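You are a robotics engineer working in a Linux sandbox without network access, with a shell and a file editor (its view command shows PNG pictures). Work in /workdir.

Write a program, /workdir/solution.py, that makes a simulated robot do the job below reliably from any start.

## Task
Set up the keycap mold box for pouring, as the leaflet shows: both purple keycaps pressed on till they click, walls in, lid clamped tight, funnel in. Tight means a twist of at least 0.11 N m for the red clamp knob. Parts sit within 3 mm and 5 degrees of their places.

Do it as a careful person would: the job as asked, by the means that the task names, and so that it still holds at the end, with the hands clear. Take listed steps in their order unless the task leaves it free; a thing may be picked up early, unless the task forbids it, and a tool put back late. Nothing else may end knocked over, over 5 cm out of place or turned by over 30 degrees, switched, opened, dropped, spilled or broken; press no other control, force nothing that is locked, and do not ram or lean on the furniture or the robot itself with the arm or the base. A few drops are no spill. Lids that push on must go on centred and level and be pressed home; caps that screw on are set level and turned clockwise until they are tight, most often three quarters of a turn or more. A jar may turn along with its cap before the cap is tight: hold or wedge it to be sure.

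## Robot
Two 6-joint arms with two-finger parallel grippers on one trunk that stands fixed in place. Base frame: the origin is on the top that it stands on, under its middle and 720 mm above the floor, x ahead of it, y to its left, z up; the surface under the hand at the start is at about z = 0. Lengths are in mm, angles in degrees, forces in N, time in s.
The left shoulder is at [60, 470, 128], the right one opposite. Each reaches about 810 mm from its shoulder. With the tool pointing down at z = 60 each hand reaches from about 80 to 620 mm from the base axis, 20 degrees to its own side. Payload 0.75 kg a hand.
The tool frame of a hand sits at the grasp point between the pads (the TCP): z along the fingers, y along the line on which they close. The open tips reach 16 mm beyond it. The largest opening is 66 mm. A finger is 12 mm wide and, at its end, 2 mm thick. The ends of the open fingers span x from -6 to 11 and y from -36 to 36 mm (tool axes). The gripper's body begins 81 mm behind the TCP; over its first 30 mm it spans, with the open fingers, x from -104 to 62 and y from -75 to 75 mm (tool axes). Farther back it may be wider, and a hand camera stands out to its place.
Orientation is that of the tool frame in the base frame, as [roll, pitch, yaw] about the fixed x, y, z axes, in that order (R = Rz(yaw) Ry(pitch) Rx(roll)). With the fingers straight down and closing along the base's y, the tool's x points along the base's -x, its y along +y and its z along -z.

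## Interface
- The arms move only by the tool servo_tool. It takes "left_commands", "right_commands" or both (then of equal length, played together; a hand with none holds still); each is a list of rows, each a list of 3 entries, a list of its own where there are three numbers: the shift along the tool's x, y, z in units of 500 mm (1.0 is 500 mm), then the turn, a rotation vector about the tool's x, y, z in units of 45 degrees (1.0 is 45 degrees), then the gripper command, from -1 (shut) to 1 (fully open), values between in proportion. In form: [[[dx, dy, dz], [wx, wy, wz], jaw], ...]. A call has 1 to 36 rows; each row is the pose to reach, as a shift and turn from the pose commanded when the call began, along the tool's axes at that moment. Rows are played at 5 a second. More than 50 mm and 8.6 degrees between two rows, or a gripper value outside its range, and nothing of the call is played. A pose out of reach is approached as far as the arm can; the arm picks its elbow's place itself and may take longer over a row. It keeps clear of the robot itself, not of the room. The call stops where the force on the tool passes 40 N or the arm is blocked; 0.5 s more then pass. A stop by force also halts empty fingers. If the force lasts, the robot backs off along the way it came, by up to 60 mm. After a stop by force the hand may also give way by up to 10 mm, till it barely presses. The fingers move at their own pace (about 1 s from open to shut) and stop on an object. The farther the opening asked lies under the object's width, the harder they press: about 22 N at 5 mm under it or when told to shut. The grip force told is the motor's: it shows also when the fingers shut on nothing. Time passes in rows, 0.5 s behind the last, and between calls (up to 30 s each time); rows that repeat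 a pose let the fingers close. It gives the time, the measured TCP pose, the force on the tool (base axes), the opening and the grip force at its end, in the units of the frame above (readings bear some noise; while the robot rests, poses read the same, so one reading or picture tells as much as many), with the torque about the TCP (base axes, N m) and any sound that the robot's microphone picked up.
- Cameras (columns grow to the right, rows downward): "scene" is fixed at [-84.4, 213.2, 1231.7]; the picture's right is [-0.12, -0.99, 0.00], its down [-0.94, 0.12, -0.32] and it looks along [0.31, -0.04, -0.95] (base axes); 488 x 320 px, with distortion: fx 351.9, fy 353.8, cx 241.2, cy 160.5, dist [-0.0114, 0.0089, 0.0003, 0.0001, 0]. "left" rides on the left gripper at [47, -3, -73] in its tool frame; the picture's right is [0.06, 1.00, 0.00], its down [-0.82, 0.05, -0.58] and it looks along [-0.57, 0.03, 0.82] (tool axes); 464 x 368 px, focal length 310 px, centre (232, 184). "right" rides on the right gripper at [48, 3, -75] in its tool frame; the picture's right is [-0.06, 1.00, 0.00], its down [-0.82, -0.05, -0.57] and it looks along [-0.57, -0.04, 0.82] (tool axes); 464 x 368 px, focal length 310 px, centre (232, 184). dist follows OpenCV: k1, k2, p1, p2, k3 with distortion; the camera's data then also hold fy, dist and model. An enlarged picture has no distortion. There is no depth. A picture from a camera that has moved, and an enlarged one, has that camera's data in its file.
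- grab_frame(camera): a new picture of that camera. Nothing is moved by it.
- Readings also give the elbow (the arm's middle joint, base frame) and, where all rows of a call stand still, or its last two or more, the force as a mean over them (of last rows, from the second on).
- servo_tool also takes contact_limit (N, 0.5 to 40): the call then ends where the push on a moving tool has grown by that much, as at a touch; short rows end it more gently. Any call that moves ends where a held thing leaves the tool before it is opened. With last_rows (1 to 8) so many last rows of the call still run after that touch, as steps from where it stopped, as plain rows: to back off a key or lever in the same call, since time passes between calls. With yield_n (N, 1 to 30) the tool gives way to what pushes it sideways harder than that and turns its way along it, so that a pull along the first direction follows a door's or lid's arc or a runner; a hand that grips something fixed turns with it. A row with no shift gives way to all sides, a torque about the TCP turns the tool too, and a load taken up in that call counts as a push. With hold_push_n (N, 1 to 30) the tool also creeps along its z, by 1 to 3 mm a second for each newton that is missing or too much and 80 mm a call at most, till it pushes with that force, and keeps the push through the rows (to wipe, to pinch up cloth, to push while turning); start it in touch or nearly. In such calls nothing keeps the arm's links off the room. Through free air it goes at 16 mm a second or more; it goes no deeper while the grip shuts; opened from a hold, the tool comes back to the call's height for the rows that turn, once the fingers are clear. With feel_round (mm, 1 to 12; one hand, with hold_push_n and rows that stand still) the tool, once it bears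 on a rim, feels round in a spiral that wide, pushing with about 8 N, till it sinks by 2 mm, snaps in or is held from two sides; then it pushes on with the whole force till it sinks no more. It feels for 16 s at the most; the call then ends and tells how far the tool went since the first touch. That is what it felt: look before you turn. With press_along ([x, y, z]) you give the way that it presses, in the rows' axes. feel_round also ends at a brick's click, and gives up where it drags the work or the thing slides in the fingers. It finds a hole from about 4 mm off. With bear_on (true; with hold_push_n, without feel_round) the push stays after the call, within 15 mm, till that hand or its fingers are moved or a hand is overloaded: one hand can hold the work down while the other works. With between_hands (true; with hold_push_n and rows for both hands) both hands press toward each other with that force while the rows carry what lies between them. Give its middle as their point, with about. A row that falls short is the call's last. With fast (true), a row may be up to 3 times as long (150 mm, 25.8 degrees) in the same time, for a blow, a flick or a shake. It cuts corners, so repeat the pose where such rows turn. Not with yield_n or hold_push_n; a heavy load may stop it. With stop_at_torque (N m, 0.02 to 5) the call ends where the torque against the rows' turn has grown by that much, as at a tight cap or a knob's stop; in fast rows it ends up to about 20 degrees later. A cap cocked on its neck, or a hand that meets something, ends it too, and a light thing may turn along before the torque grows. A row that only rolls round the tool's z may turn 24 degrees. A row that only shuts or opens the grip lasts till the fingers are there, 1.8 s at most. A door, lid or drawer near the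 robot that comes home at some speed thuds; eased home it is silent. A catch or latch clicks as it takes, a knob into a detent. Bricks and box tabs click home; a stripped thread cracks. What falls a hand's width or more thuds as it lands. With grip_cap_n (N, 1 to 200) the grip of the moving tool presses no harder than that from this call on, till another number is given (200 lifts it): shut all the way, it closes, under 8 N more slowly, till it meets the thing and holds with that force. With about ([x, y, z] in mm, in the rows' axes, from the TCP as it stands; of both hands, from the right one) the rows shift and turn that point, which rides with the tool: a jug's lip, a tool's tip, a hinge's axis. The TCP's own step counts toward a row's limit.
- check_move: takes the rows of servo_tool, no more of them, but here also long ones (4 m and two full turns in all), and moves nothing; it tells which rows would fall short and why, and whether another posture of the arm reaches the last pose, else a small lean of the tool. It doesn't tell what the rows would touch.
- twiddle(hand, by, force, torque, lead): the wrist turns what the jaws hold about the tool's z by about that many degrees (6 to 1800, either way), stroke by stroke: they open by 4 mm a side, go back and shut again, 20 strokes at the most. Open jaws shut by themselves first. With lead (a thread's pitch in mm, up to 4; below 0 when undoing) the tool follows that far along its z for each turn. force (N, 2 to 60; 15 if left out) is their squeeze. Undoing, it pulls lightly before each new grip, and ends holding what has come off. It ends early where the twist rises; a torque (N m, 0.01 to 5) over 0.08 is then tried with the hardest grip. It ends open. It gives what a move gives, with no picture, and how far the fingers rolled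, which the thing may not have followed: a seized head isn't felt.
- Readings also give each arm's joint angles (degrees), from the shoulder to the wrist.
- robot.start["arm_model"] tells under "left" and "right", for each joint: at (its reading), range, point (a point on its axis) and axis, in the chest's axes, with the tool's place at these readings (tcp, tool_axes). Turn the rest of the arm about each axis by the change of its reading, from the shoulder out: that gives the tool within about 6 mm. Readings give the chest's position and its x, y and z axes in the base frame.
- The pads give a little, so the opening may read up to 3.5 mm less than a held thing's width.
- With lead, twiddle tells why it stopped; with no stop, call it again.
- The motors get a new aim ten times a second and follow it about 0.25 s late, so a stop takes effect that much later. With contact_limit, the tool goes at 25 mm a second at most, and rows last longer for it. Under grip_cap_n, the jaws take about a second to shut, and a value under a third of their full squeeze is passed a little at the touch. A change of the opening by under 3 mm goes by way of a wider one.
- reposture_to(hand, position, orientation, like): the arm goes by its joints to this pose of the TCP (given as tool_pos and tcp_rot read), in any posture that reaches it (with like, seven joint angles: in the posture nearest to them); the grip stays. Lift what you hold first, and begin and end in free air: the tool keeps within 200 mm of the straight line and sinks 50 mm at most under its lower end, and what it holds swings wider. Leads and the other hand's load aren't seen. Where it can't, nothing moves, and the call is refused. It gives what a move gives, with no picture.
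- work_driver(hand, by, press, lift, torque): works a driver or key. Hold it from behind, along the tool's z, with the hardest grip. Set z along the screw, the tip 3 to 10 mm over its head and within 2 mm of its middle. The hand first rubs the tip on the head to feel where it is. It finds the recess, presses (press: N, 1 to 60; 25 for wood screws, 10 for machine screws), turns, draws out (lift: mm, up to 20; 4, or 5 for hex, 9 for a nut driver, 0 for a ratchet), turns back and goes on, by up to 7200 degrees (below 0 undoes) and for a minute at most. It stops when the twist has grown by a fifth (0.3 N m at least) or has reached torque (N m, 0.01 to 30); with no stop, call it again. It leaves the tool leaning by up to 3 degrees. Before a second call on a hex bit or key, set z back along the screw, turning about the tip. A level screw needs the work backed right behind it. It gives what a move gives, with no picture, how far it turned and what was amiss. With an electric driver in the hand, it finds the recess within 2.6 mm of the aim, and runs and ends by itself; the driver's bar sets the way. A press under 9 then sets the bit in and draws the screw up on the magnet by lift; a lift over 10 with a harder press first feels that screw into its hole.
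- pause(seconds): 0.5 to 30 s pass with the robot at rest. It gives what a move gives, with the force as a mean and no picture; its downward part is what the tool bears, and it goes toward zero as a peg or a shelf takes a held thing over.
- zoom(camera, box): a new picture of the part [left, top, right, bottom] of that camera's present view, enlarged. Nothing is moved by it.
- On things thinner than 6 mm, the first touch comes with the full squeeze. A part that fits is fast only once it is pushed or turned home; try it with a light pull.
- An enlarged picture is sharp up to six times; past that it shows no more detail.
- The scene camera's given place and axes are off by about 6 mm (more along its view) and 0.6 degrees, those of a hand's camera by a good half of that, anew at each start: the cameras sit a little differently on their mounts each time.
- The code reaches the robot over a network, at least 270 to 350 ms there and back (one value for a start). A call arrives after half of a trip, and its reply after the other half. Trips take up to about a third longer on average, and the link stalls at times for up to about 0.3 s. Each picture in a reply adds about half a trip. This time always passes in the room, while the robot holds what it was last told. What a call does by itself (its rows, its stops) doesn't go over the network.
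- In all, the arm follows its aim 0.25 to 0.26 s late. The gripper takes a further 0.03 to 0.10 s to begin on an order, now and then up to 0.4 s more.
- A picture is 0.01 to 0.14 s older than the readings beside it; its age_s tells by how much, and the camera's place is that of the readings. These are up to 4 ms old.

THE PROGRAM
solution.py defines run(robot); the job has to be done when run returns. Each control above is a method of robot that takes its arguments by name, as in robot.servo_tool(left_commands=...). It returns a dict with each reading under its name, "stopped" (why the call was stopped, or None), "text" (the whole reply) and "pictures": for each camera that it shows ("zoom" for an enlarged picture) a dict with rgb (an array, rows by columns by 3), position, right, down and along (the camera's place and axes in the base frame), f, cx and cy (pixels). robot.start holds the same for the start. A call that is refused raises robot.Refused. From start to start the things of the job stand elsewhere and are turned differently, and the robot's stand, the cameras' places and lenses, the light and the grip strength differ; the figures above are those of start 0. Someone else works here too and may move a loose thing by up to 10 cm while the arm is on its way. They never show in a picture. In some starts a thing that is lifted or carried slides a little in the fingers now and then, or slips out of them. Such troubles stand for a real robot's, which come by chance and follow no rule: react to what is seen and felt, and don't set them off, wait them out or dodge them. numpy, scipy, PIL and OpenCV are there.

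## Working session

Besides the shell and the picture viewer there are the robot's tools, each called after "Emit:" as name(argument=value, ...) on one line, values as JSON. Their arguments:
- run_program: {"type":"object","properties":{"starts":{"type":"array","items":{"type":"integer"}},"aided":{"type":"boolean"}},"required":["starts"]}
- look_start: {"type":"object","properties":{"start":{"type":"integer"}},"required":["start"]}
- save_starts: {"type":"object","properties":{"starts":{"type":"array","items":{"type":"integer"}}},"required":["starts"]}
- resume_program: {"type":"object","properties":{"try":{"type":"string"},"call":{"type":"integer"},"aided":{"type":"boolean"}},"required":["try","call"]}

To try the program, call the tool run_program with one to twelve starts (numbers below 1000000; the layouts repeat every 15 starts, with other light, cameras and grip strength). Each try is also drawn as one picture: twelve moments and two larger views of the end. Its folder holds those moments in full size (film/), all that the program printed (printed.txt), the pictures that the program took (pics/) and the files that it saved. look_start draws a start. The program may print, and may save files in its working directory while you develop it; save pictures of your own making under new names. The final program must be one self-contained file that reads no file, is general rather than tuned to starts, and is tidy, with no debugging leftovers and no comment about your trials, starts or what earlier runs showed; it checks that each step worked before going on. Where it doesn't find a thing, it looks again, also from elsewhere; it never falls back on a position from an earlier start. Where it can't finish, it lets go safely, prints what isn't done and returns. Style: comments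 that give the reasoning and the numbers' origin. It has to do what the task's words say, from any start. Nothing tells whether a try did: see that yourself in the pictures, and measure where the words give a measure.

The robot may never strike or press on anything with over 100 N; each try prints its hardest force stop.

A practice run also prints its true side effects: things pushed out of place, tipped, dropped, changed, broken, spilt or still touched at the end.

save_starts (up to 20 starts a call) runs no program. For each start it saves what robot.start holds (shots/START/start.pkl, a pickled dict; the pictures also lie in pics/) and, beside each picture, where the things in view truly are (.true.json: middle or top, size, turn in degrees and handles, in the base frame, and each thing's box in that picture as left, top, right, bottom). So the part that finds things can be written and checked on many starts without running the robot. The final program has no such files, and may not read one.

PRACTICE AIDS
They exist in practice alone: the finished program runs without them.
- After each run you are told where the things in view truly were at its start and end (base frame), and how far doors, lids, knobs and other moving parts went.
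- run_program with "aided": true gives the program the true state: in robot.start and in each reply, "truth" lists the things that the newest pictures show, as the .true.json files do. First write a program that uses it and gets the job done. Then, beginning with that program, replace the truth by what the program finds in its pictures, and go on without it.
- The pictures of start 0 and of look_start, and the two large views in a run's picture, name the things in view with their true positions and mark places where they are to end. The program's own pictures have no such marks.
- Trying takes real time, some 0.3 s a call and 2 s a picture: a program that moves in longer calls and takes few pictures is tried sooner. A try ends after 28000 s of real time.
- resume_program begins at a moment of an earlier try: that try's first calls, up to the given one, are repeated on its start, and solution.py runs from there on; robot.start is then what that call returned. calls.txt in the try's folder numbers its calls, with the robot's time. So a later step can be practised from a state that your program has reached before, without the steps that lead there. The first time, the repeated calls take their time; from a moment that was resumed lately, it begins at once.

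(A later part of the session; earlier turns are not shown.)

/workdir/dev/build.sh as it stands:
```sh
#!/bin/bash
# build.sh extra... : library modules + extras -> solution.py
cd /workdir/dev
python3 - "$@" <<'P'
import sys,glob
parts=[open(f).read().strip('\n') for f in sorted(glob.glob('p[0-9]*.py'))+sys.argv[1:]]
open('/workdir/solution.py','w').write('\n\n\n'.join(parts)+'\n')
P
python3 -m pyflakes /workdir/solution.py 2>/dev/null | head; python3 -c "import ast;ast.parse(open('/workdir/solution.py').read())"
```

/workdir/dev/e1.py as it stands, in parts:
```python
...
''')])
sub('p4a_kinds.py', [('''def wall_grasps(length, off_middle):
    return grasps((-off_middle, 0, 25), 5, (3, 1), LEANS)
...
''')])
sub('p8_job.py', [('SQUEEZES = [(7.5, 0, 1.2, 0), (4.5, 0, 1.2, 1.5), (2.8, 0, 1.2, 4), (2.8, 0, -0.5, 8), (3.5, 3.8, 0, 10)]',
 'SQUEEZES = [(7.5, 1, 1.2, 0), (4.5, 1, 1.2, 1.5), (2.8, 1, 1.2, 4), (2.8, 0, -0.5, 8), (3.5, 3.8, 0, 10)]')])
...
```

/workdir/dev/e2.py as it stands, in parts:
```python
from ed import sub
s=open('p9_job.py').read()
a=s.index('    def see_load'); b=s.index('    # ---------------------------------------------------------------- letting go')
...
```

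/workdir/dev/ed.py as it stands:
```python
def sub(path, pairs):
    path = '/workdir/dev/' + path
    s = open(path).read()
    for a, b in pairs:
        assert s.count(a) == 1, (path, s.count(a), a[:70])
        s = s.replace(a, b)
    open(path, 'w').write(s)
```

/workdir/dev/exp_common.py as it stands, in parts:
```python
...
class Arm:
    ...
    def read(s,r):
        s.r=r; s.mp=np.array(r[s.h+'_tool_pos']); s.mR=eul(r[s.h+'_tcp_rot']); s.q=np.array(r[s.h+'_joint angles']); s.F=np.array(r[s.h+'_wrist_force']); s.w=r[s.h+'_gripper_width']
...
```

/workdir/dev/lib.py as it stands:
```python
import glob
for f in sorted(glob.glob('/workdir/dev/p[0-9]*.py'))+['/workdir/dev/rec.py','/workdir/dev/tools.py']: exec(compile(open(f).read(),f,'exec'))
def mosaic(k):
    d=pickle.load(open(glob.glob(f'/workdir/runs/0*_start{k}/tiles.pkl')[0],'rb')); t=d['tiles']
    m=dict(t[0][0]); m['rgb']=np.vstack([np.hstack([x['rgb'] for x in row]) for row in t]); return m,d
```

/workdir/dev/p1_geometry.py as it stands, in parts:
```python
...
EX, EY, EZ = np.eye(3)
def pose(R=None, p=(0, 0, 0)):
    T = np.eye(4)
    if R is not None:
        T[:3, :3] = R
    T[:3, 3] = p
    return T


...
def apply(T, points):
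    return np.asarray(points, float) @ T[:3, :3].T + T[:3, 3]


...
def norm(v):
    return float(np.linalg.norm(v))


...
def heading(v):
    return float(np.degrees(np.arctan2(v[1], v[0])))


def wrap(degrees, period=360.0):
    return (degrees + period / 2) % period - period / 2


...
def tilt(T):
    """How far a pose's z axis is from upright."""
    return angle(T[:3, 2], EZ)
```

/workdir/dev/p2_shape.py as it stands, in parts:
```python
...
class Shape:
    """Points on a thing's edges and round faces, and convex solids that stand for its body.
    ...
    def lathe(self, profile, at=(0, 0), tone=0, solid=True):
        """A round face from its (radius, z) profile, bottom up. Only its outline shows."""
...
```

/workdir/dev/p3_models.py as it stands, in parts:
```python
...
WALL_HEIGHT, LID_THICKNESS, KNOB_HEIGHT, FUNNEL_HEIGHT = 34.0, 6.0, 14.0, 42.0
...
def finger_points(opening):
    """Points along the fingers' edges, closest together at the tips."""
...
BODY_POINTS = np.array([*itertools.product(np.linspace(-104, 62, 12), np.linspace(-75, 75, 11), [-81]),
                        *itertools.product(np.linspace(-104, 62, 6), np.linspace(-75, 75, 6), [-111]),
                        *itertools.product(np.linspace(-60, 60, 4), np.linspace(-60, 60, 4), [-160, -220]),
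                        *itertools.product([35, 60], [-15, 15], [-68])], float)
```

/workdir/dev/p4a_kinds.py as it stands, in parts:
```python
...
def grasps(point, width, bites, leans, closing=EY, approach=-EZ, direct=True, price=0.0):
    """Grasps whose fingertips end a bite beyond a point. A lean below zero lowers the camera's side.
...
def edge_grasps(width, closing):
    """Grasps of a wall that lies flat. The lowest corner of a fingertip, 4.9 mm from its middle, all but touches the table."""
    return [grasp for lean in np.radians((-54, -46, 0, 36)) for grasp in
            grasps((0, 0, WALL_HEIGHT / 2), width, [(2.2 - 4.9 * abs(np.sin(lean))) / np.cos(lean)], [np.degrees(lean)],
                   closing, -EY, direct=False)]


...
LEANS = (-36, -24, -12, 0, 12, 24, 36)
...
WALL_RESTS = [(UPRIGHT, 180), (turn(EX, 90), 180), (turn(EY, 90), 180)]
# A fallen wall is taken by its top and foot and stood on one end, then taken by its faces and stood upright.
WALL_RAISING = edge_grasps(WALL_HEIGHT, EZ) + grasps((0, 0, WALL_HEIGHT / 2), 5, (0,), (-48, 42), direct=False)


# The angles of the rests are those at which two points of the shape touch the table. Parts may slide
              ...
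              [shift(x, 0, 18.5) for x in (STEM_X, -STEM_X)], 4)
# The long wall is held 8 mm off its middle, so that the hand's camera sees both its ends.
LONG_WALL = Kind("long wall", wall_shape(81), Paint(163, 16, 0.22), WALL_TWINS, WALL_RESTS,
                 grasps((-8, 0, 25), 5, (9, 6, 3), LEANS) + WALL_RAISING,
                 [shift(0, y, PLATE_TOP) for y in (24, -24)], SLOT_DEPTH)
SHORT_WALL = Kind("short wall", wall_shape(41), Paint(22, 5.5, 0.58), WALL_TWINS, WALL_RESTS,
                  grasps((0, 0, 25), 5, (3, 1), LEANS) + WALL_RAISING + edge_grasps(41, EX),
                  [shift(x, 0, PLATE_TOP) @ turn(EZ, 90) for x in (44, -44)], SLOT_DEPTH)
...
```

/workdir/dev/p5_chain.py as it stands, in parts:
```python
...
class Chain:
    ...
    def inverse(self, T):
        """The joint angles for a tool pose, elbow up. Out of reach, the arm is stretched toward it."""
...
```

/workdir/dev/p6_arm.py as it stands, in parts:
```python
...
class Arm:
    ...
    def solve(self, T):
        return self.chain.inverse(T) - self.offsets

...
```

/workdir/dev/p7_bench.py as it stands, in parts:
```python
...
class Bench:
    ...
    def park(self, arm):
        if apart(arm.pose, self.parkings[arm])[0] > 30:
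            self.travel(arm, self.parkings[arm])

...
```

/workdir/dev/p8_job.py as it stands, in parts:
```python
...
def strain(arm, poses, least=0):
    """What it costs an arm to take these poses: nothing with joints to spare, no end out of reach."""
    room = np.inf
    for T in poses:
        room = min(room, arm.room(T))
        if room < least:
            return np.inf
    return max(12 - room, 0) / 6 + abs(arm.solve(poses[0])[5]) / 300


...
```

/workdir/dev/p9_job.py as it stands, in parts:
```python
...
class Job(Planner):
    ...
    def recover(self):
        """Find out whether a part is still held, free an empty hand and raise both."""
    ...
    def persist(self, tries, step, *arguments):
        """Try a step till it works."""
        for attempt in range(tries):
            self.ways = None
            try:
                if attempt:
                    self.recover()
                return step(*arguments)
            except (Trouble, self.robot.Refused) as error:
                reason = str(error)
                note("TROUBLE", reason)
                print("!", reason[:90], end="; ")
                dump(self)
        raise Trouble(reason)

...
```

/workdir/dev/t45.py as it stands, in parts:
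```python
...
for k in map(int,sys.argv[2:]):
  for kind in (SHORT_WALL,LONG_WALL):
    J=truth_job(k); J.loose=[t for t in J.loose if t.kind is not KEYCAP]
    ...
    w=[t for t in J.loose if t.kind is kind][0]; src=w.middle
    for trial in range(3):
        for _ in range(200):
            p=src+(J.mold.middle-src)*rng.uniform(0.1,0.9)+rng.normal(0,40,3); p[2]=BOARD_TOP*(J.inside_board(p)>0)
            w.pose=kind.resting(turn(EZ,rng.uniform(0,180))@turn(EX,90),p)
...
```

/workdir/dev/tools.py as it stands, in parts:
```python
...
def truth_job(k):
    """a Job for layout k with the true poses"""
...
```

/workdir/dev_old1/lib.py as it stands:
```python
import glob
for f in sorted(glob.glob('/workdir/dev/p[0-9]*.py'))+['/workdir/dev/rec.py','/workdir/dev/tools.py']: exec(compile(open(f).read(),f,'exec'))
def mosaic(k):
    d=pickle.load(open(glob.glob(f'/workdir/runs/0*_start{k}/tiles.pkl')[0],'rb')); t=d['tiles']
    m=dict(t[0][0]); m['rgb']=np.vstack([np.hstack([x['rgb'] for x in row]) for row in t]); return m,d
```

View /workdir/pics/sheet.png

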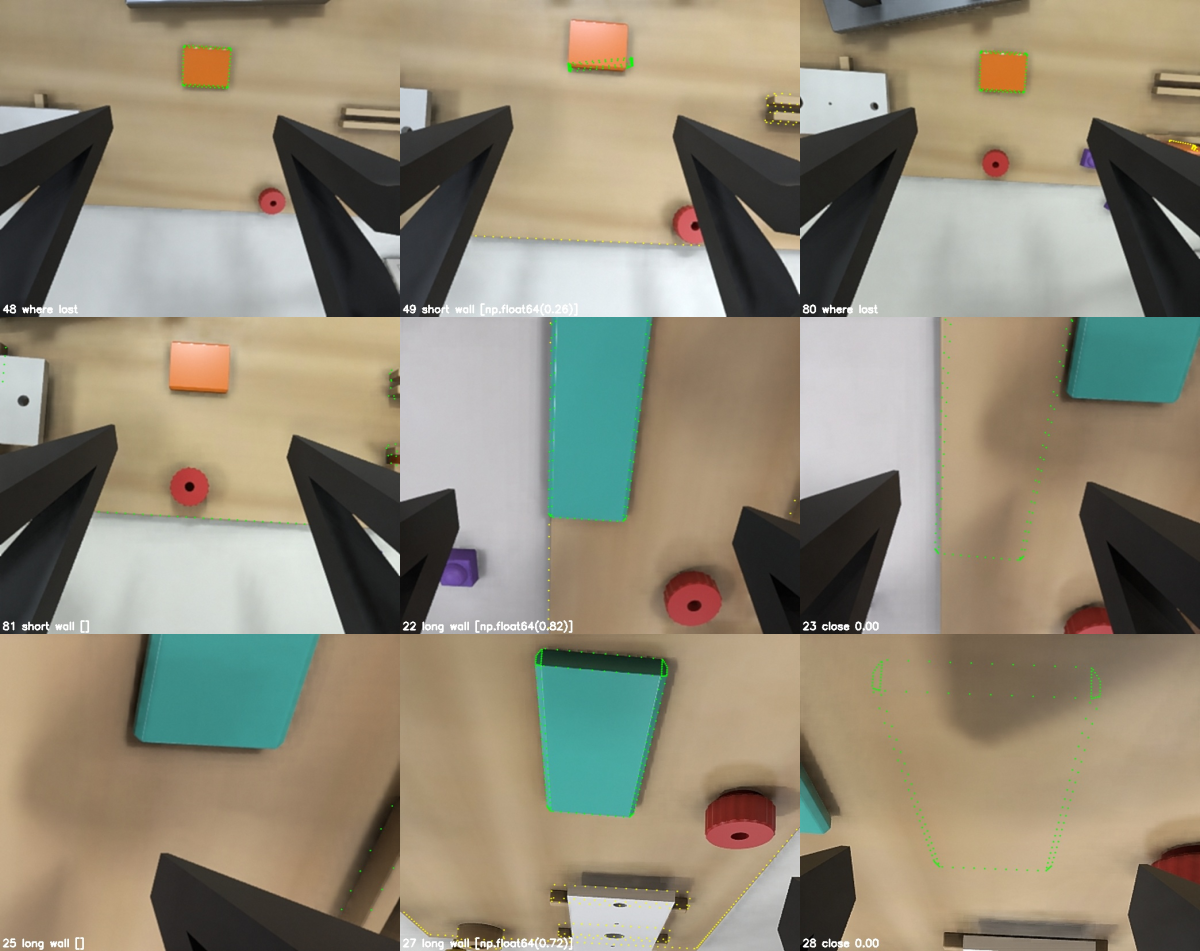

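```bash
cd /workdir/dev; cat > t46.py <<'E'
exec(open('/workdir/dev/lib.py').read())
J=truth_job(2); a=J.arms[0]
foot=Shape(); foot.lathe([(104, 0), (104, 19)], at=(60, 470)); foot.lathe([(76, 19), (76, 190)], at=(60, 470))
def info(r,side='left'):
    T=pose(Rotation.from_euler('xyz',r[side+'_tcp_rot'],degrees=True).as_matrix(),r[side+'_tool_pos'])
    B=apply(T,BODY_POINTS); F=apply(T,finger_points(66)); q=a.chain.inverse(T)
    d=lambda P:np.linalg.norm(P[:,:2]-(60,470),axis=1)
    i=d(B).argmin()
    return T,d(B)[i],BODY_POINTS[i],B[i,2],d(F).min(),q
for run,ns in (('027_start107',(178,179,180,181,193,194,195,196,197,224,225,226,227,228,229)),('027_start104',(203,204,205,217,218,219,230,233,234,235))):
    L=pickle.load(open(f'/workdir/runs/{run}/log.pkl','rb'))
    for e in L:
        if e['n'] in ns and 'left_tool_pos' in e['r']:
            r=e['r']; T,db,p,z,df,q=info(r); print(e['n'],T[:3,3].round(),'body r',round(db),p.round(),'z',round(z),'fing',round(df),r['left_wrist_force'],[l for l in r['text'].split('\n') if ':' not in l[:22]][:2])
print(L[204]['r']['text'])
E
python3 t46.py
```

```text
179 [172. 312.  49.] body r 81 [  62.   75. -111.] z 83 fing 89 [1.1, 2.4, 2.3] ["left joints allow a turn about the tool's z of: [110.0, 0.0]"]
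180 [176. 310.  46.] body r 82 [  62.   75. -111.] z 79 fing 93 [-1.6, 0.1, 3.9] ["left hand out of reach, approached as far as the arm can: row 1 (row 1: the arm would meet the robot's body; short by 9.0 mm and 0.0 degrees)", "left joints allow a turn about the tool's z of: [110.0, 0.0]"]
181 [176. 310.  46.] body r 82 [  62.   75. -111.] z 79 fing 93 [-1.2, -0.3, 2.6] ["left hand out of reach, approached as far as the arm can: row 1 (row 1: the arm would meet the robot's body; short by 17.0 mm and 0.0 degrees)", "left joints allow a turn about the tool's z of: [110.0, 0.0]"]
194 [174. 312.  48.] body r 78 [-89. -75. -81.] z 62 fing 93 [-1.4, -6.2, -2.4] ["left joints allow a turn about the tool's z of: [10.0, -10.0]"]
195 [182. 312.  39.] body r 78 [-104.  -75.  -81.] z 43 fing 96 [-1.6, -0.7, 4.5] ["left joints allow a turn about the tool's z of: [10.0, 0.0]"]
196 [184. 311.  36.] body r 79 [-104.  -75.  -81.] z 40 fing 98 [-2.0, -1.0, 4.0] ["left hand out of reach, approached as far as the arm can: row 1 (row 1: the arm would meet the robot's body; short by 7.0 mm and 0.0 degrees)", "left joints allow a turn about the tool's z of: [10.0, 0.0]"]
197 [184. 312.  34.] body r 78 [-104.  -75.  -81.] z 39 fing 98 [-1.0, 0.2, 4.7] ["left hand out of reach, approached as far as the arm can: row 1 (row 1: the arm would meet the robot's body; short by 11.0 mm and 1.0 degrees)", "left joints allow a turn about the tool's z of: [10.0, 0.0]"]
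224 [111. 305. 114.] body r 90 [  2.  75. -81.] z 171 fing 89 [1.5, -0.5, -5.4] ["left joints allow a turn about the tool's z of: [300.0, -40.0]"]
225 [129. 439. 139.] body r 14 [  62.   45. -111.] z 258 fing 47 [-0.4, -2.6, 3.4] ["left hand out of reach, approached as far as the arm can: row 20 (row 20: the arm would meet the robot's body; short by 6.0 mm and 6.0 degrees)", "left joints allow a turn about the tool's z of: [20.0, 0.0]"]
226 [141. 460. 159.] body r 9 [  60.   60. -160.] z 325 fing 50 [0.0, 0.4, -2.2] ["left hand out of reach, approached as far as the arm can: row 5 (row 5: the arm would meet the robot's body; short by 11.0 mm and 5.0 degrees)", "left joints allow a turn about the tool's z of: [0.0, -20.0]"]
227 [141. 460. 159.] body r 9 [  60.   60. -160.] z 325 fing 50 [1.0, 1.6, -1.4] ["left hand out of reach, approached as far as the arm can: row 1 (row 1: the arm would meet the robot's body; short by 5.0 mm and 5.0 degrees)", "left joints allow a turn about the tool's z of: [0.0, -20.0]"]
228 [141. 460. 159.] body r 9 [  60.   60. -160.] z 325 fing 50 [0.7, 0.8, -1.1] ["left hand out of reach, approached as far as the arm can: row 1 (row 1: the arm would meet the robot's body; short by 6.0 mm and 5.0 degrees)", "left joints allow a turn about the tool's z of: [0.0, -20.0]"]
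229 [218. 562. 303.] body r 122 [ 62. -15. -81.] z 385 fing 158 [-3.4, -0.9, -7.1] ["left joints allow a turn about the tool's z of: [170.0, -170.0]"]
204 [ 97. 285.  47.] body r 108 [ -38.   75. -111.] z 153 fing 109 [-2.5, 0.1, 4.8] ["left hand out of reach, approached as far as the arm can: row 1 (row 1: the arm would meet the robot's body; short by 11.0 mm and 0.0 degrees)", "left joints allow a turn about the tool's z of: [170.0, -30.0]"]
205 [ 97. 285.  47.] body r 108 [ -38.   75. -111.] z 153 fing 109 [-0.9, -0.1, 3.4] ["left hand out of reach, approached as far as the arm can: row 1 (row 1: the arm would meet the robot's body; short by 25.0 mm and 1.0 degrees)", "left joints allow a turn about the tool's z of: [170.0, -30.0]"]
218 [108. 284.  43.] body r 108 [  29.  -75. -111.] z 150 fing 109 [-0.7, -1.8, 3.2] ["left joints allow a turn about the tool's z of: [40.0, -220.0]"]
219 [110. 285.  39.] body r 108 [  29.  -75. -111.] z 146 fing 109 [-0.4, 0.6, 3.9] ["left hand out of reach, approached as far as the arm can: row 1 (row 1: the arm would meet the robot's body; short by 12.0 mm and 0.0 degrees)", "left joints allow a turn about the tool's z of: [40.0, -220.0]"]
230 [115. 281.  31.] body r 111 [  -4.  -75. -111.] z 119 fing 112 [-1.1, -1.5, 5.7] ["left joints allow a turn about the tool's z of: [40.0, -220.0]"]
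233 [121. 282.  23.] body r 111 [  -4.  -75. -111.] z 112 fing 111 [-1.6, -1.6, 3.8] ["left hand out of reach, approached as far as the arm can: row 1 (row 1: the arm would meet the robot's body; short by 7.0 mm and 0.0 degrees)", "left joints allow a turn about the tool's z of: [30.0, -210.0]"]
234 [122. 282.  23.] body r 110 [  -4.  -75. -111.] z 111 fing 111 [-0.1, -1.2, -0.8] ["left joints allow a turn about the tool's z of: [30.0, -210.0]"]
235 [121. 282.  23.] body r 110 [  -4.  -75. -111.] z 111 fing 111 [1.2, -0.6, -1.2] ["left joints allow a turn about the tool's z of: [30.0, -210.0]"]
time: 426.5
left_tool_pos: [97.4, 285.2, 47.2]
left_tcp_rot: [-179.1, 43.1, 179.6]
left_wrist_force: [-0.9, -0.1, 3.4]
left_torque: [0.1, -0.12, 0.17]
left_gripper_width: 56.4
left_grip_force: 0.0
left_joint angles: [118.7, -6.4, 0.0, 149.5, -41.5, 66.5, 145.2]
left_elbow: [48.4, 445.4, 432.1]
left hand out of reach, approached as far as the arm can: row 1 (row 1: the arm would meet the robot's body; short by 25.0 mm and 1.0 degrees)
right_tool_pos: [167.7, -635.8, 301.3]
right_tcp_rot: [-179.6, 3.1, 125.3]
right_wrist_force: [0.6, -0.3, -0.8]
right_torque: [-0.01, 0.0, 0.02]
right_gripper_width: 65.8
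right_grip_force: 0.1
right_joint angles: [-56.7, -30.5, 0.0, 104.2, -0.3, 103.2, -2.1]
right_elbow: [3.6, -386.9, 420.1]
left joints allow a turn about the tool's z of: [170.0, -30.0]
chest position: [0.1, -0.0, 128.0]
chest axes: [[1.0, 0.0, 0.0], [0.0, 1.0, 0.0], [0.0, 0.0, 1.0]]
```

```bash
cd /workdir/dev; cat > t47.py <<'E'
exec(open('/workdir/dev/lib.py').read())
J=truth_job(2); a=J.arms[0]
for f in sorted(glob.glob('/workdir/runs/02[1-7]*/log.pkl')):
    L=pickle.load(open(f,'rb')); best=(999,); hits=[]
    for e in L:
        r=e['r']
        if 'left_tool_pos' not in r: continue
        T=pose(Rotation.from_euler('xyz',r['left_tcp_rot'],degrees=True).as_matrix(),r['left_tool_pos'])
        B=apply(T,BODY_POINTS); B=B[B[:,2]<190]
        if 'out of reach' in r['text']: hits.append((e['n'],[l for l in r['text'].split('\n') if 'out of reach' in l][0][:5]+[l for l in r['text'].split('\n') if 'out of reach' in l][0].split('(')[1][5:70]))
        if len(B):
            d=np.linalg.norm(B[:,:2]-(60,470),axis=1); i=d.argmin()
            if d[i]<best[0]: best=(round(d[i]),round(B[i,2]),round(wrap(heading(B[i]-(60,470,0))+r['left_joint angles'][0])),e['n'],T[:3,3].round())
    if best[0]<125 or hits: print(f.split('/')[3],best,len(hits),hits[:1])
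E
python3 t47.py
```

```text
021_start1 (98, 185, 3, 178, array([226., 348., 113.])) 0 []
021_start5 (84, 160, -15, 116, array([219., 459.,  77.])) 0 []
021_start8 (93, 188, 9, 170, array([243., 355., 107.])) 0 []
022_start101 (81, 178, 33, 651, array([134., 305.,  97.])) 0 []
022_start103 (89, 161, 7, 128, array([191., 424.,  84.])) 0 []
022_start104 (95, 163, 7, 161, array([234., 430.,  56.])) 0 []
022_start107 (110, 185, 6, 111, array([241., 349., 110.])) 0 []
022_start108 (99, 176, -6, 46, array([174., 280., 110.])) 0 []
022_start109 (124, 161, 23, 94, array([ 96., 270.,  50.])) 0 []
022_start110 (86, 189, -28, 63, array([190., 451.,  87.])) 4 [(101, "left : the arm would meet the robot's body; short by 4.0 mm and 0.0 de")]
022_start111 (78, 183, 19, 106, array([220., 439., 104.])) 0 []
024_start101 (83, 174, 30, 578, array([148., 296.,  89.])) 0 []
024_start109 (104, 184, 10, 126, array([255., 376., 110.])) 0 []
024_start111 (76, 184, 20, 106, array([218., 440., 104.])) 0 []
024_start112 (112, 167, 28, 54, array([274., 418.,  57.])) 0 []
024_start113 (84, 168, 12, 105, array([208., 354., 110.])) 0 []
024_start121 (104, 190, 5, 128, array([230., 342., 109.])) 0 []
026_start1003 (94, 160, 6, 60, array([194., 421.,  83.])) 0 []
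026_start1004 (92, 169, -36, 123, array([191., 542.,  40.])) 2 [(125, "left : the arm would meet the robot's body; short by 4.0 mm and 4.0 de")]
026_start1009 (122, 189, 23, 95, array([ 92., 272.,  79.])) 0 []
026_start1010 (88, 188, -28, 61, array([191., 449.,  86.])) 1 [(89, "left : the arm would meet the robot's body; short by 3.0 mm and 0.0 de")]
026_start1011 (78, 184, 18, 108, array([220., 435., 104.])) 0 []
026_start1012 (112, 165, 29, 53, array([272., 420.,  53.])) 0 []
027_start101 (119, 156, -2, 337, array([148., 274.,  74.])) 0 []
027_start104 (93, 160, 7, 64, array([233., 428.,  54.])) 14 [(201, "left : the arm would meet the robot's body; short by 9.0 mm and 0.0 de")]
027_start105 (84, 136, 3, 88, array([218., 299., 107.])) 0 []
027_start106 (117, 181, 2, 69, array([195., 282.,  87.])) 0 []
027_start107 (72, 188, -36, 226, array([141., 460., 159.])) 12 [(180, "left : the arm would meet the robot's body; short by 9.0 mm and 0.0 de")]
027_start109 (109, 168, -4, 70, array([160., 265.,  75.])) 0 []
027_start110 (88, 173, -12, 232, array([184., 326.,  79.])) 0 []
027_start111 (83, 183, 17, 44, array([225., 436., 104.])) 0 []
```

```bash
cd /workdir; for f in runs/02[1-7]*/notes.txt; do awk -v f=$(echo $f | cut -d/ -f2) '/=====/{k=$3" "$4} / down /{d=$0; getline t; if (t !~ /TRUE/) t=""} /turned\?/{split(d,a," "); sub(/.*tilt/,"tilt",t); print f, k, a[1], "h",a[3], substr(t,1,8)}' $f; done | head -70
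```

```text
024_start109 long wall 151 h 31.0 tilt 6 b
024_start109 long wall 162 h 31.0 tilt 6 b
024_start109 long wall 189 h 23.0 tilt 9 b
024_start113 short wall 338 h 11.0 tilt 35 
024_start113 short wall 370 h 11.0 tilt 40 
024_start113 short wall 389 h 11.0 tilt 42 
024_start113 short wall 415 h 6.0 tilt 41 
024_start115 long wall 193 h 27.0 tilt 3 b
024_start121 long wall 164 h 31.0 tilt 3 b
024_start121 long wall 181 h 31.0 
024_start121 long wall 205 h 31.0 
024_start121 long wall 223 h 31.0 tilt 3 b
024_start121 long wall 276 h 31.0 tilt 1 b
026_start1003 long wall 149 h 27.0 tilt 6 b
026_start1003 long wall 206 h 31.0 
026_start1004 long wall 243 h 31.0 
026_start1006 long wall 302 h 31.0 
026_start1008 long wall 161 h 31.0 
026_start1010 long wall 138 h 27.0 tilt 5 b
026_start1012 short wall 296 h 25.0 tilt 2 b
026_start1012 short wall 309 h 29.0 tilt 2 b
026_start1014 long wall 158 h 27.0 tilt 2 b
026_start1014 long wall 183 h 27.0 
027_start105 long wall 153 h 27.0 tilt 1 b
027_start105 long wall 178 h 27.0 
027_start105 long wall 192 h 27.0 tilt 1 b
027_start105 long wall 217 h 27.0 tilt 1 b
027_start105 short wall 360 h 29.0 tilt 0 b
027_start106 long wall 151 h 27.0 
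027_start106 long wall 179 h 23.0 tilt 2 b
027_start106 long wall 204 h 27.0 tilt 2 b
027_start106 long wall 217 h 27.0 tilt 1 b
027_start106 long wall 265 h 27.0 tilt 3 b
027_start106 long wall 278 h 27.0 tilt 4 b
027_start106 long wall 305 h 23.0 
027_start108 long wall 185 h 27.0 
027_start108 long wall 203 h 31.0 
027_start108 long wall 215 h 31.0 
027_start108 long wall 233 h 31.0 tilt 2 b
027_start109 long wall 217 h 16.0 tilt 7 b
027_start111 long wall 113 h 31.0 
027_start112 long wall 154 h 31.0 
```

```bash
cd /workdir; for s in 101 102 103 105 106 107 108 110 111 112; do echo "== $s"; grep -E "lined up|in place" -B4 runs/027_start$s/notes.txt | grep -E "TRUE rel|in place" | sed 's/np.float64//g; s/  */ /g; s/base.*est rel/est/' | grep -v "in place 0.[0-3]" | tail -4 | cut -c1-120; done
```

```text
== 101
314 TRUE rel [-44.14 -0.7 69. ] yaw 90.0 tilt 3 est [44.36 -0.91 68.05]
320 TRUE rel [-42.93 -1.43 69. ] yaw 90.0 tilt 3 est [44.15 0.27 67.93]
334 TRUE rel [-43.41 0.51 32. ] yaw 90.0 tilt 3 est [43.32 -0.29 30.84]
340 in place 0.82 168 [-0.13 -0.06 0.38 0.22 -0.33 -0.23]
== 102
300 TRUE rel [-43.42 -0.25 67. ] yaw -90.0 tilt 2 est [42.9 -0.38 68.31]
306 TRUE rel [-45.35 -0.76 67. ] yaw -90.0 tilt 2 est [44.37 0.51 67.69]
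320 TRUE rel [-43.67 0.72 30. ] yaw -90.0 tilt 1 est [43.98 0.48 30.4 ]
326 in place 0.76 174 [-0.1 0.02 0.82 -0.08 -0.28 -0.14]
== 103
250 TRUE rel [-43.62 -5.22 67. ] yaw -90.0 tilt 6 est [43.82 1.51 67.32]
256 TRUE rel [-43.53 -4.22 67. ] yaw -90.0 tilt 6 est [43.51 0.29 66.98]
270 TRUE rel [-44.09 0.85 31. ] yaw -90.0 tilt 6 est [43.73 -0.04 31.34]
276 in place 0.7 166 [-0.17 0.03 0.31 -0.11 -0.39 0.02]
== 105
357 TRUE rel [44.15 0.07 67. ] yaw -270.0 tilt 0 est [43.43 0.24 67.42]
370 TRUE rel [45.12 -0.15 67. ] yaw -90.0 tilt 1 est [44.66 -0.48 67.38]
385 TRUE rel [44.15 0.07 31. ] yaw -90.0 tilt 0 est [42.98 0.74 31.06]
391 in place 0.73 181 [-0.25 -0.1 0.48 0.28 -0.19 -0.43]
== 106
351 in place 0.76 196 [ 0.05 -0. 0.11 0.05 0.01 0.01]
480 TRUE rel [44.55 -0.81 68. ] yaw -90.0 tilt 180 est [43.76 -0.15 67.67]
494 TRUE rel [43.42 0.04 31. ] yaw -90.0 tilt 180 est [42.82 0.04 31.06]
500 in place 0.88 166 [-0.21 -0.05 0.25 0.26 -0.45 -0.03]
== 107
116 TRUE rel [ -0. -24. 68.] yaw 0.0 tilt 0 est [ 0.02 23.24 68.17]
130 TRUE rel [ -0. -24. 31.] yaw 0.0 tilt 0 est [ 0.49 23.85 31.05]
136 in place 0.77 254 [ 0.08 -0.01 0.65 0.02 0.16 0.03]
== 108
415 TRUE rel [-43.99 0.77 64. ] yaw -90.0 tilt 2 est [43.78 -0.97 64.73]
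421 TRUE rel [-44.98 1.79 65. ] yaw -90.0 tilt 2 est [43.61 -1.66 65.84]
437 TRUE rel [-43.01 -0.25 27. ] yaw -90.0 tilt 3 est [45.8 -0.03 28.81]
443 in place 0.76 176 [ 0.06 -0.01 0.8 -0.06 0.13 -0.19]
== 110
304 TRUE rel [-43.14 -2.02 68. ] yaw 91.0 tilt 174 est [43.73 -1.09 67.23]
310 TRUE rel [-43.85 -4.14 66. ] yaw 90.0 tilt 174 est [44.2 0.55 66.49]
324 TRUE rel [-43.42 -0.04 31. ] yaw 90.0 tilt 174 est [43.56 0.19 30.61]
330 in place 0.74 146 [-0.19 0.04 -0.01 -0.1 -0.43 -0.02]
== 111
150 in place 0.8 197 [-0.04 0.21 0.27 -0.42 -0.01 -0.05]
243 TRUE rel [43.21 2.54 68. ] yaw 90.0 tilt 174 est [42.99 -0.62 67.38]
257 TRUE rel [43.74 -0.41 31. ] yaw 90.0 tilt 174 est [43.1 -0.67 30.45]
263 in place 0.77 147 [-0.16 -0.08 0.82 0.2 -0.35 -0.05]
== 112
194 in place 0.79 201 [ 0.01 0.28 0.19 -0.6 -0.03 0.08]
321 TRUE rel [43.66 1.48 67. ] yaw 90.0 tilt 179 est [44.18 0.31 66.86]
336 TRUE rel [43.41 0.51 32. ] yaw 90.0 tilt 179 est [43.24 -0.61 30.55]
342 in place 0.77 176 [-0.12 -0.1 0.75 0.32 -0.29 -0.1 ]
```

```bash
cd /workdir/dev; grep -h "pick long wall" ../runs/02[1-6]*/notes.txt | sed 's/.*lean \([0-9]*\).*/\1/' | sort -n | uniq -c | tr '\n' ';'; echo; grep -h "pick short wall" ../runs/02[1-6]*/notes.txt | sed 's/.*lean \([0-9]*\).*/\1/' | sort -n | uniq -c | tr '\n' ';'; echo
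python3 - <<'E'
from ed import sub
sub('p4a_kinds.py', [
('''# A fallen wall is taken by its top and foot and stood on one end, then taken by its faces and stood upright.
WALL_RAISING = edge_grasps(WALL_HEIGHT, EZ) + grasps((0, 0, WALL_HEIGHT / 2), 5, (0,), (-48, 42), direct=False)

''', ''),
('''# The long wall is held 8 mm off its middle, so that the hand's camera sees both its ends.
''', '''# The long wall is held 8 mm off its middle, so that the hand's camera sees both its ends. If it has
# fallen, it is taken by its edges and stood on one end, then taken by its faces and stood upright.
'''),
('''grasps((-8, 0, 25), 5, (9, 6, 3), LEANS) + WALL_RAISING,''',
'''grasps((-8, 0, 25), 5, (9, 6, 3), LEANS[1:-1])
                 + grasps((-8, 0, 25), 5, (9, 6), (-36, 36), direct=False) + edge_grasps(WALL_HEIGHT, EZ),'''),
('''LEANS) + WALL_RAISING + edge_grasps(41, EX),''', '''LEANS) + edge_grasps(WALL_HEIGHT, EZ) + edge_grasps(41, EX),'''),
])
sub('p8_job.py', [
('''    return max(12 - room, 0) / 6 + abs(arm.solve(poses[0])[5]) / 300
''', '''    # The robot keeps a leaning hand's body up to 190 mm from the axis of the arm's own foot.
    cramped = tilt(poses[0]) < 150 and norm((apply(poses[0], -111 * EZ) - arm.chain.shoulder)[:2]) < 200
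    return max(12 - room, 0) / 6 + abs(arm.solve(poses[0])[5]) / 300 + 20 * cramped
''')])
sub('p9_job.py', [
('''                if attempt:
                    self.recover()
''', '''                if attempt:
                    self.recover()
                for arm in self.arms:
                    if attempt > 1 and arm.load is None:    # from there it takes another way
                        self.park(arm)
''')])
E
./build.sh rec.py; OMP_NUM_THREADS=1 timeout 500 python3 t45.py 3 2 & OMP_NUM_THREADS=1 timeout 500 python3 t45.py 4 9; wait
```

```text
    136 0;      1 1;      1 3;      1 10;      3 11;      1 12;
     81 0;      1 12;
2 short wall [223. 271.   7.] l w41 lean0 c37 | -> tilt90 [215. 340.] | l w41 lean46 c20 | -> tilt180 [215. 340.] | l w5 lean0 c1 | IN 7s
2 short wall [278. 281.   7.] l w34.0 lean0 c37 | -> tilt90 [215. 340.] | l w41 lean46 c20 | -> tilt180 [215. 340.] | l w5 lean0 c1 | IN 1s
9 short wall [245. 250.   7.] l w41 lean54 c20 | -> tilt180 [227. 284.] | l w5 lean0 c1 | IN 8s
2 short wall [279. 264.   7.] l w41 lean46 c19 | -> tilt180 [215. 340.] | l w5 lean0 c1 | IN 0s
9 short wall [332. 209.   7.] l w41 lean0 c37 | -> tilt90 [227. 284.] | l w41 lean36 c19 | -> tilt0 [227. 284.] | l w5 lean0 c1 | IN 1s
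9 short wall [354. 242.   7.] l w41 lean36 c19 | -> tilt0 [227. 284.] | l w5 lean0 c1 | IN 0s
2 long wall [271. 280.   7.] NONE 4s
2 long wall [334. 310.   7.] NONE 0s
2 long wall [345. 288.   7.] NONE 0s
9 long wall [348. 310.   7.] NONE 5s
9 long wall [349. 279.   7.] NONE 0s
9 long wall [352. 332.   7.] NONE 0s
```

```bash
cd /workdir/dev; sed 's/for kind in (SHORT_WALL,LONG_WALL)/for kind in (LONG_WALL,)/; s/rng.normal(0,40,3)/rng.normal(0,70,3)/; s/range(3):/range(6):/' t45.py > t45b.py; OMP_NUM_THREADS=1 timeout 500 python3 t45b.py 3 0 & OMP_NUM_THREADS=1 timeout 500 python3 t45b.py 4 7; wait
```

```text
0 long wall [246. 210.   7.] l w34.0 lean36 c46 | -> tilt90E [448.  -6.] | l w5 lean54 c18 | -> tilt0 [448. 214.] | l w5 lean0 c0 | IN 6s
7 long wall [227. 233.   7.] l w34.0 lean0 c55 | -> tilt90 [459. 122.] | l w34.0 lean46 c37 | -> tilt90E [465.   3.] | r w5 lean54 c19 | -> tilt0 [461.  82.] | l w5 lean12 c2 | IN 6s
7 long wall [212. 194.   7.] l w34.0 lean0 c56 | -> tilt90 [459. 122.] | l w34.0 lean46 c37 | -> tilt90E [465.   3.] | r w5 lean54 c19 | -> tilt0 [461.  82.] | l w5 lean12 c2 | IN 1s
0 long wall [206. 214.   7.] l w34.0 lean0 c54 | -> tilt90 [448. 214.] | l w34.0 lean46 c36 | -> tilt90E [448.  34.] | l w5 lean54 c18 | -> tilt0 [448. 214.] | l w5 lean0 c0 | IN 1s
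7 long wall [308.  51.   7.] NONE 0s
7 long wall [325. 158.   7.] l w34.0 lean0 c55 | -> tilt90 [459. 122.] | l w34.0 lean46 c37 | -> tilt90E [465.   3.] | r w5 lean54 c19 | -> tilt0 [461.  82.] | l w5 lean12 c2 | IN 1s
0 long wall [241. 165.   7.] l w34.0 lean0 c54 | -> tilt90 [448. 214.] | l w34.0 lean46 c36 | -> tilt90E [448.  34.] | l w5 lean54 c18 | -> tilt0 [448. 214.] | l w5 lean0 c0 | IN 1s
7 long wall [302. 199.   7.] l w34.0 lean0 c56 | -> tilt90 [459. 122.] | l w34.0 lean46 c37 | -> tilt90E [465.   3.] | r w5 lean54 c19 | -> tilt0 [461.  82.] | l w5 lean12 c2 | IN 1s
0 long wall [226. 233.   7.] l w34.0 lean0 c54 | -> tilt90 [448. 214.] | l w34.0 lean46 c36 | -> tilt90E [448.  34.] | l w5 lean54 c18 | -> tilt0 [448. 214.] | l w5 lean0 c0 | IN 1s
7 long wall [296. 176.   7.] l w34.0 lean0 c55 | -> tilt90 [459. 122.] | l w34.0 lean46 c37 | -> tilt90E [465.   3.] | r w5 lean54 c19 | -> tilt0 [461.  82.] | l w5 lean12 c2 | IN 1s
0 long wall [246. 142.   7.] l w34.0 lean36 c37 | -> tilt90E [448.  -6.] | l w5 lean54 c18 | -> tilt0 [448. 214.] | l w5 lean0 c0 | IN 1s
0 long wall [227. 328.   7.] l w34.0 lean36 c46 | -> tilt90E [448.  -6.] | l w5 lean54 c18 | -> tilt0 [448. 214.] | l w5 lean0 c0 | IN 1s
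```

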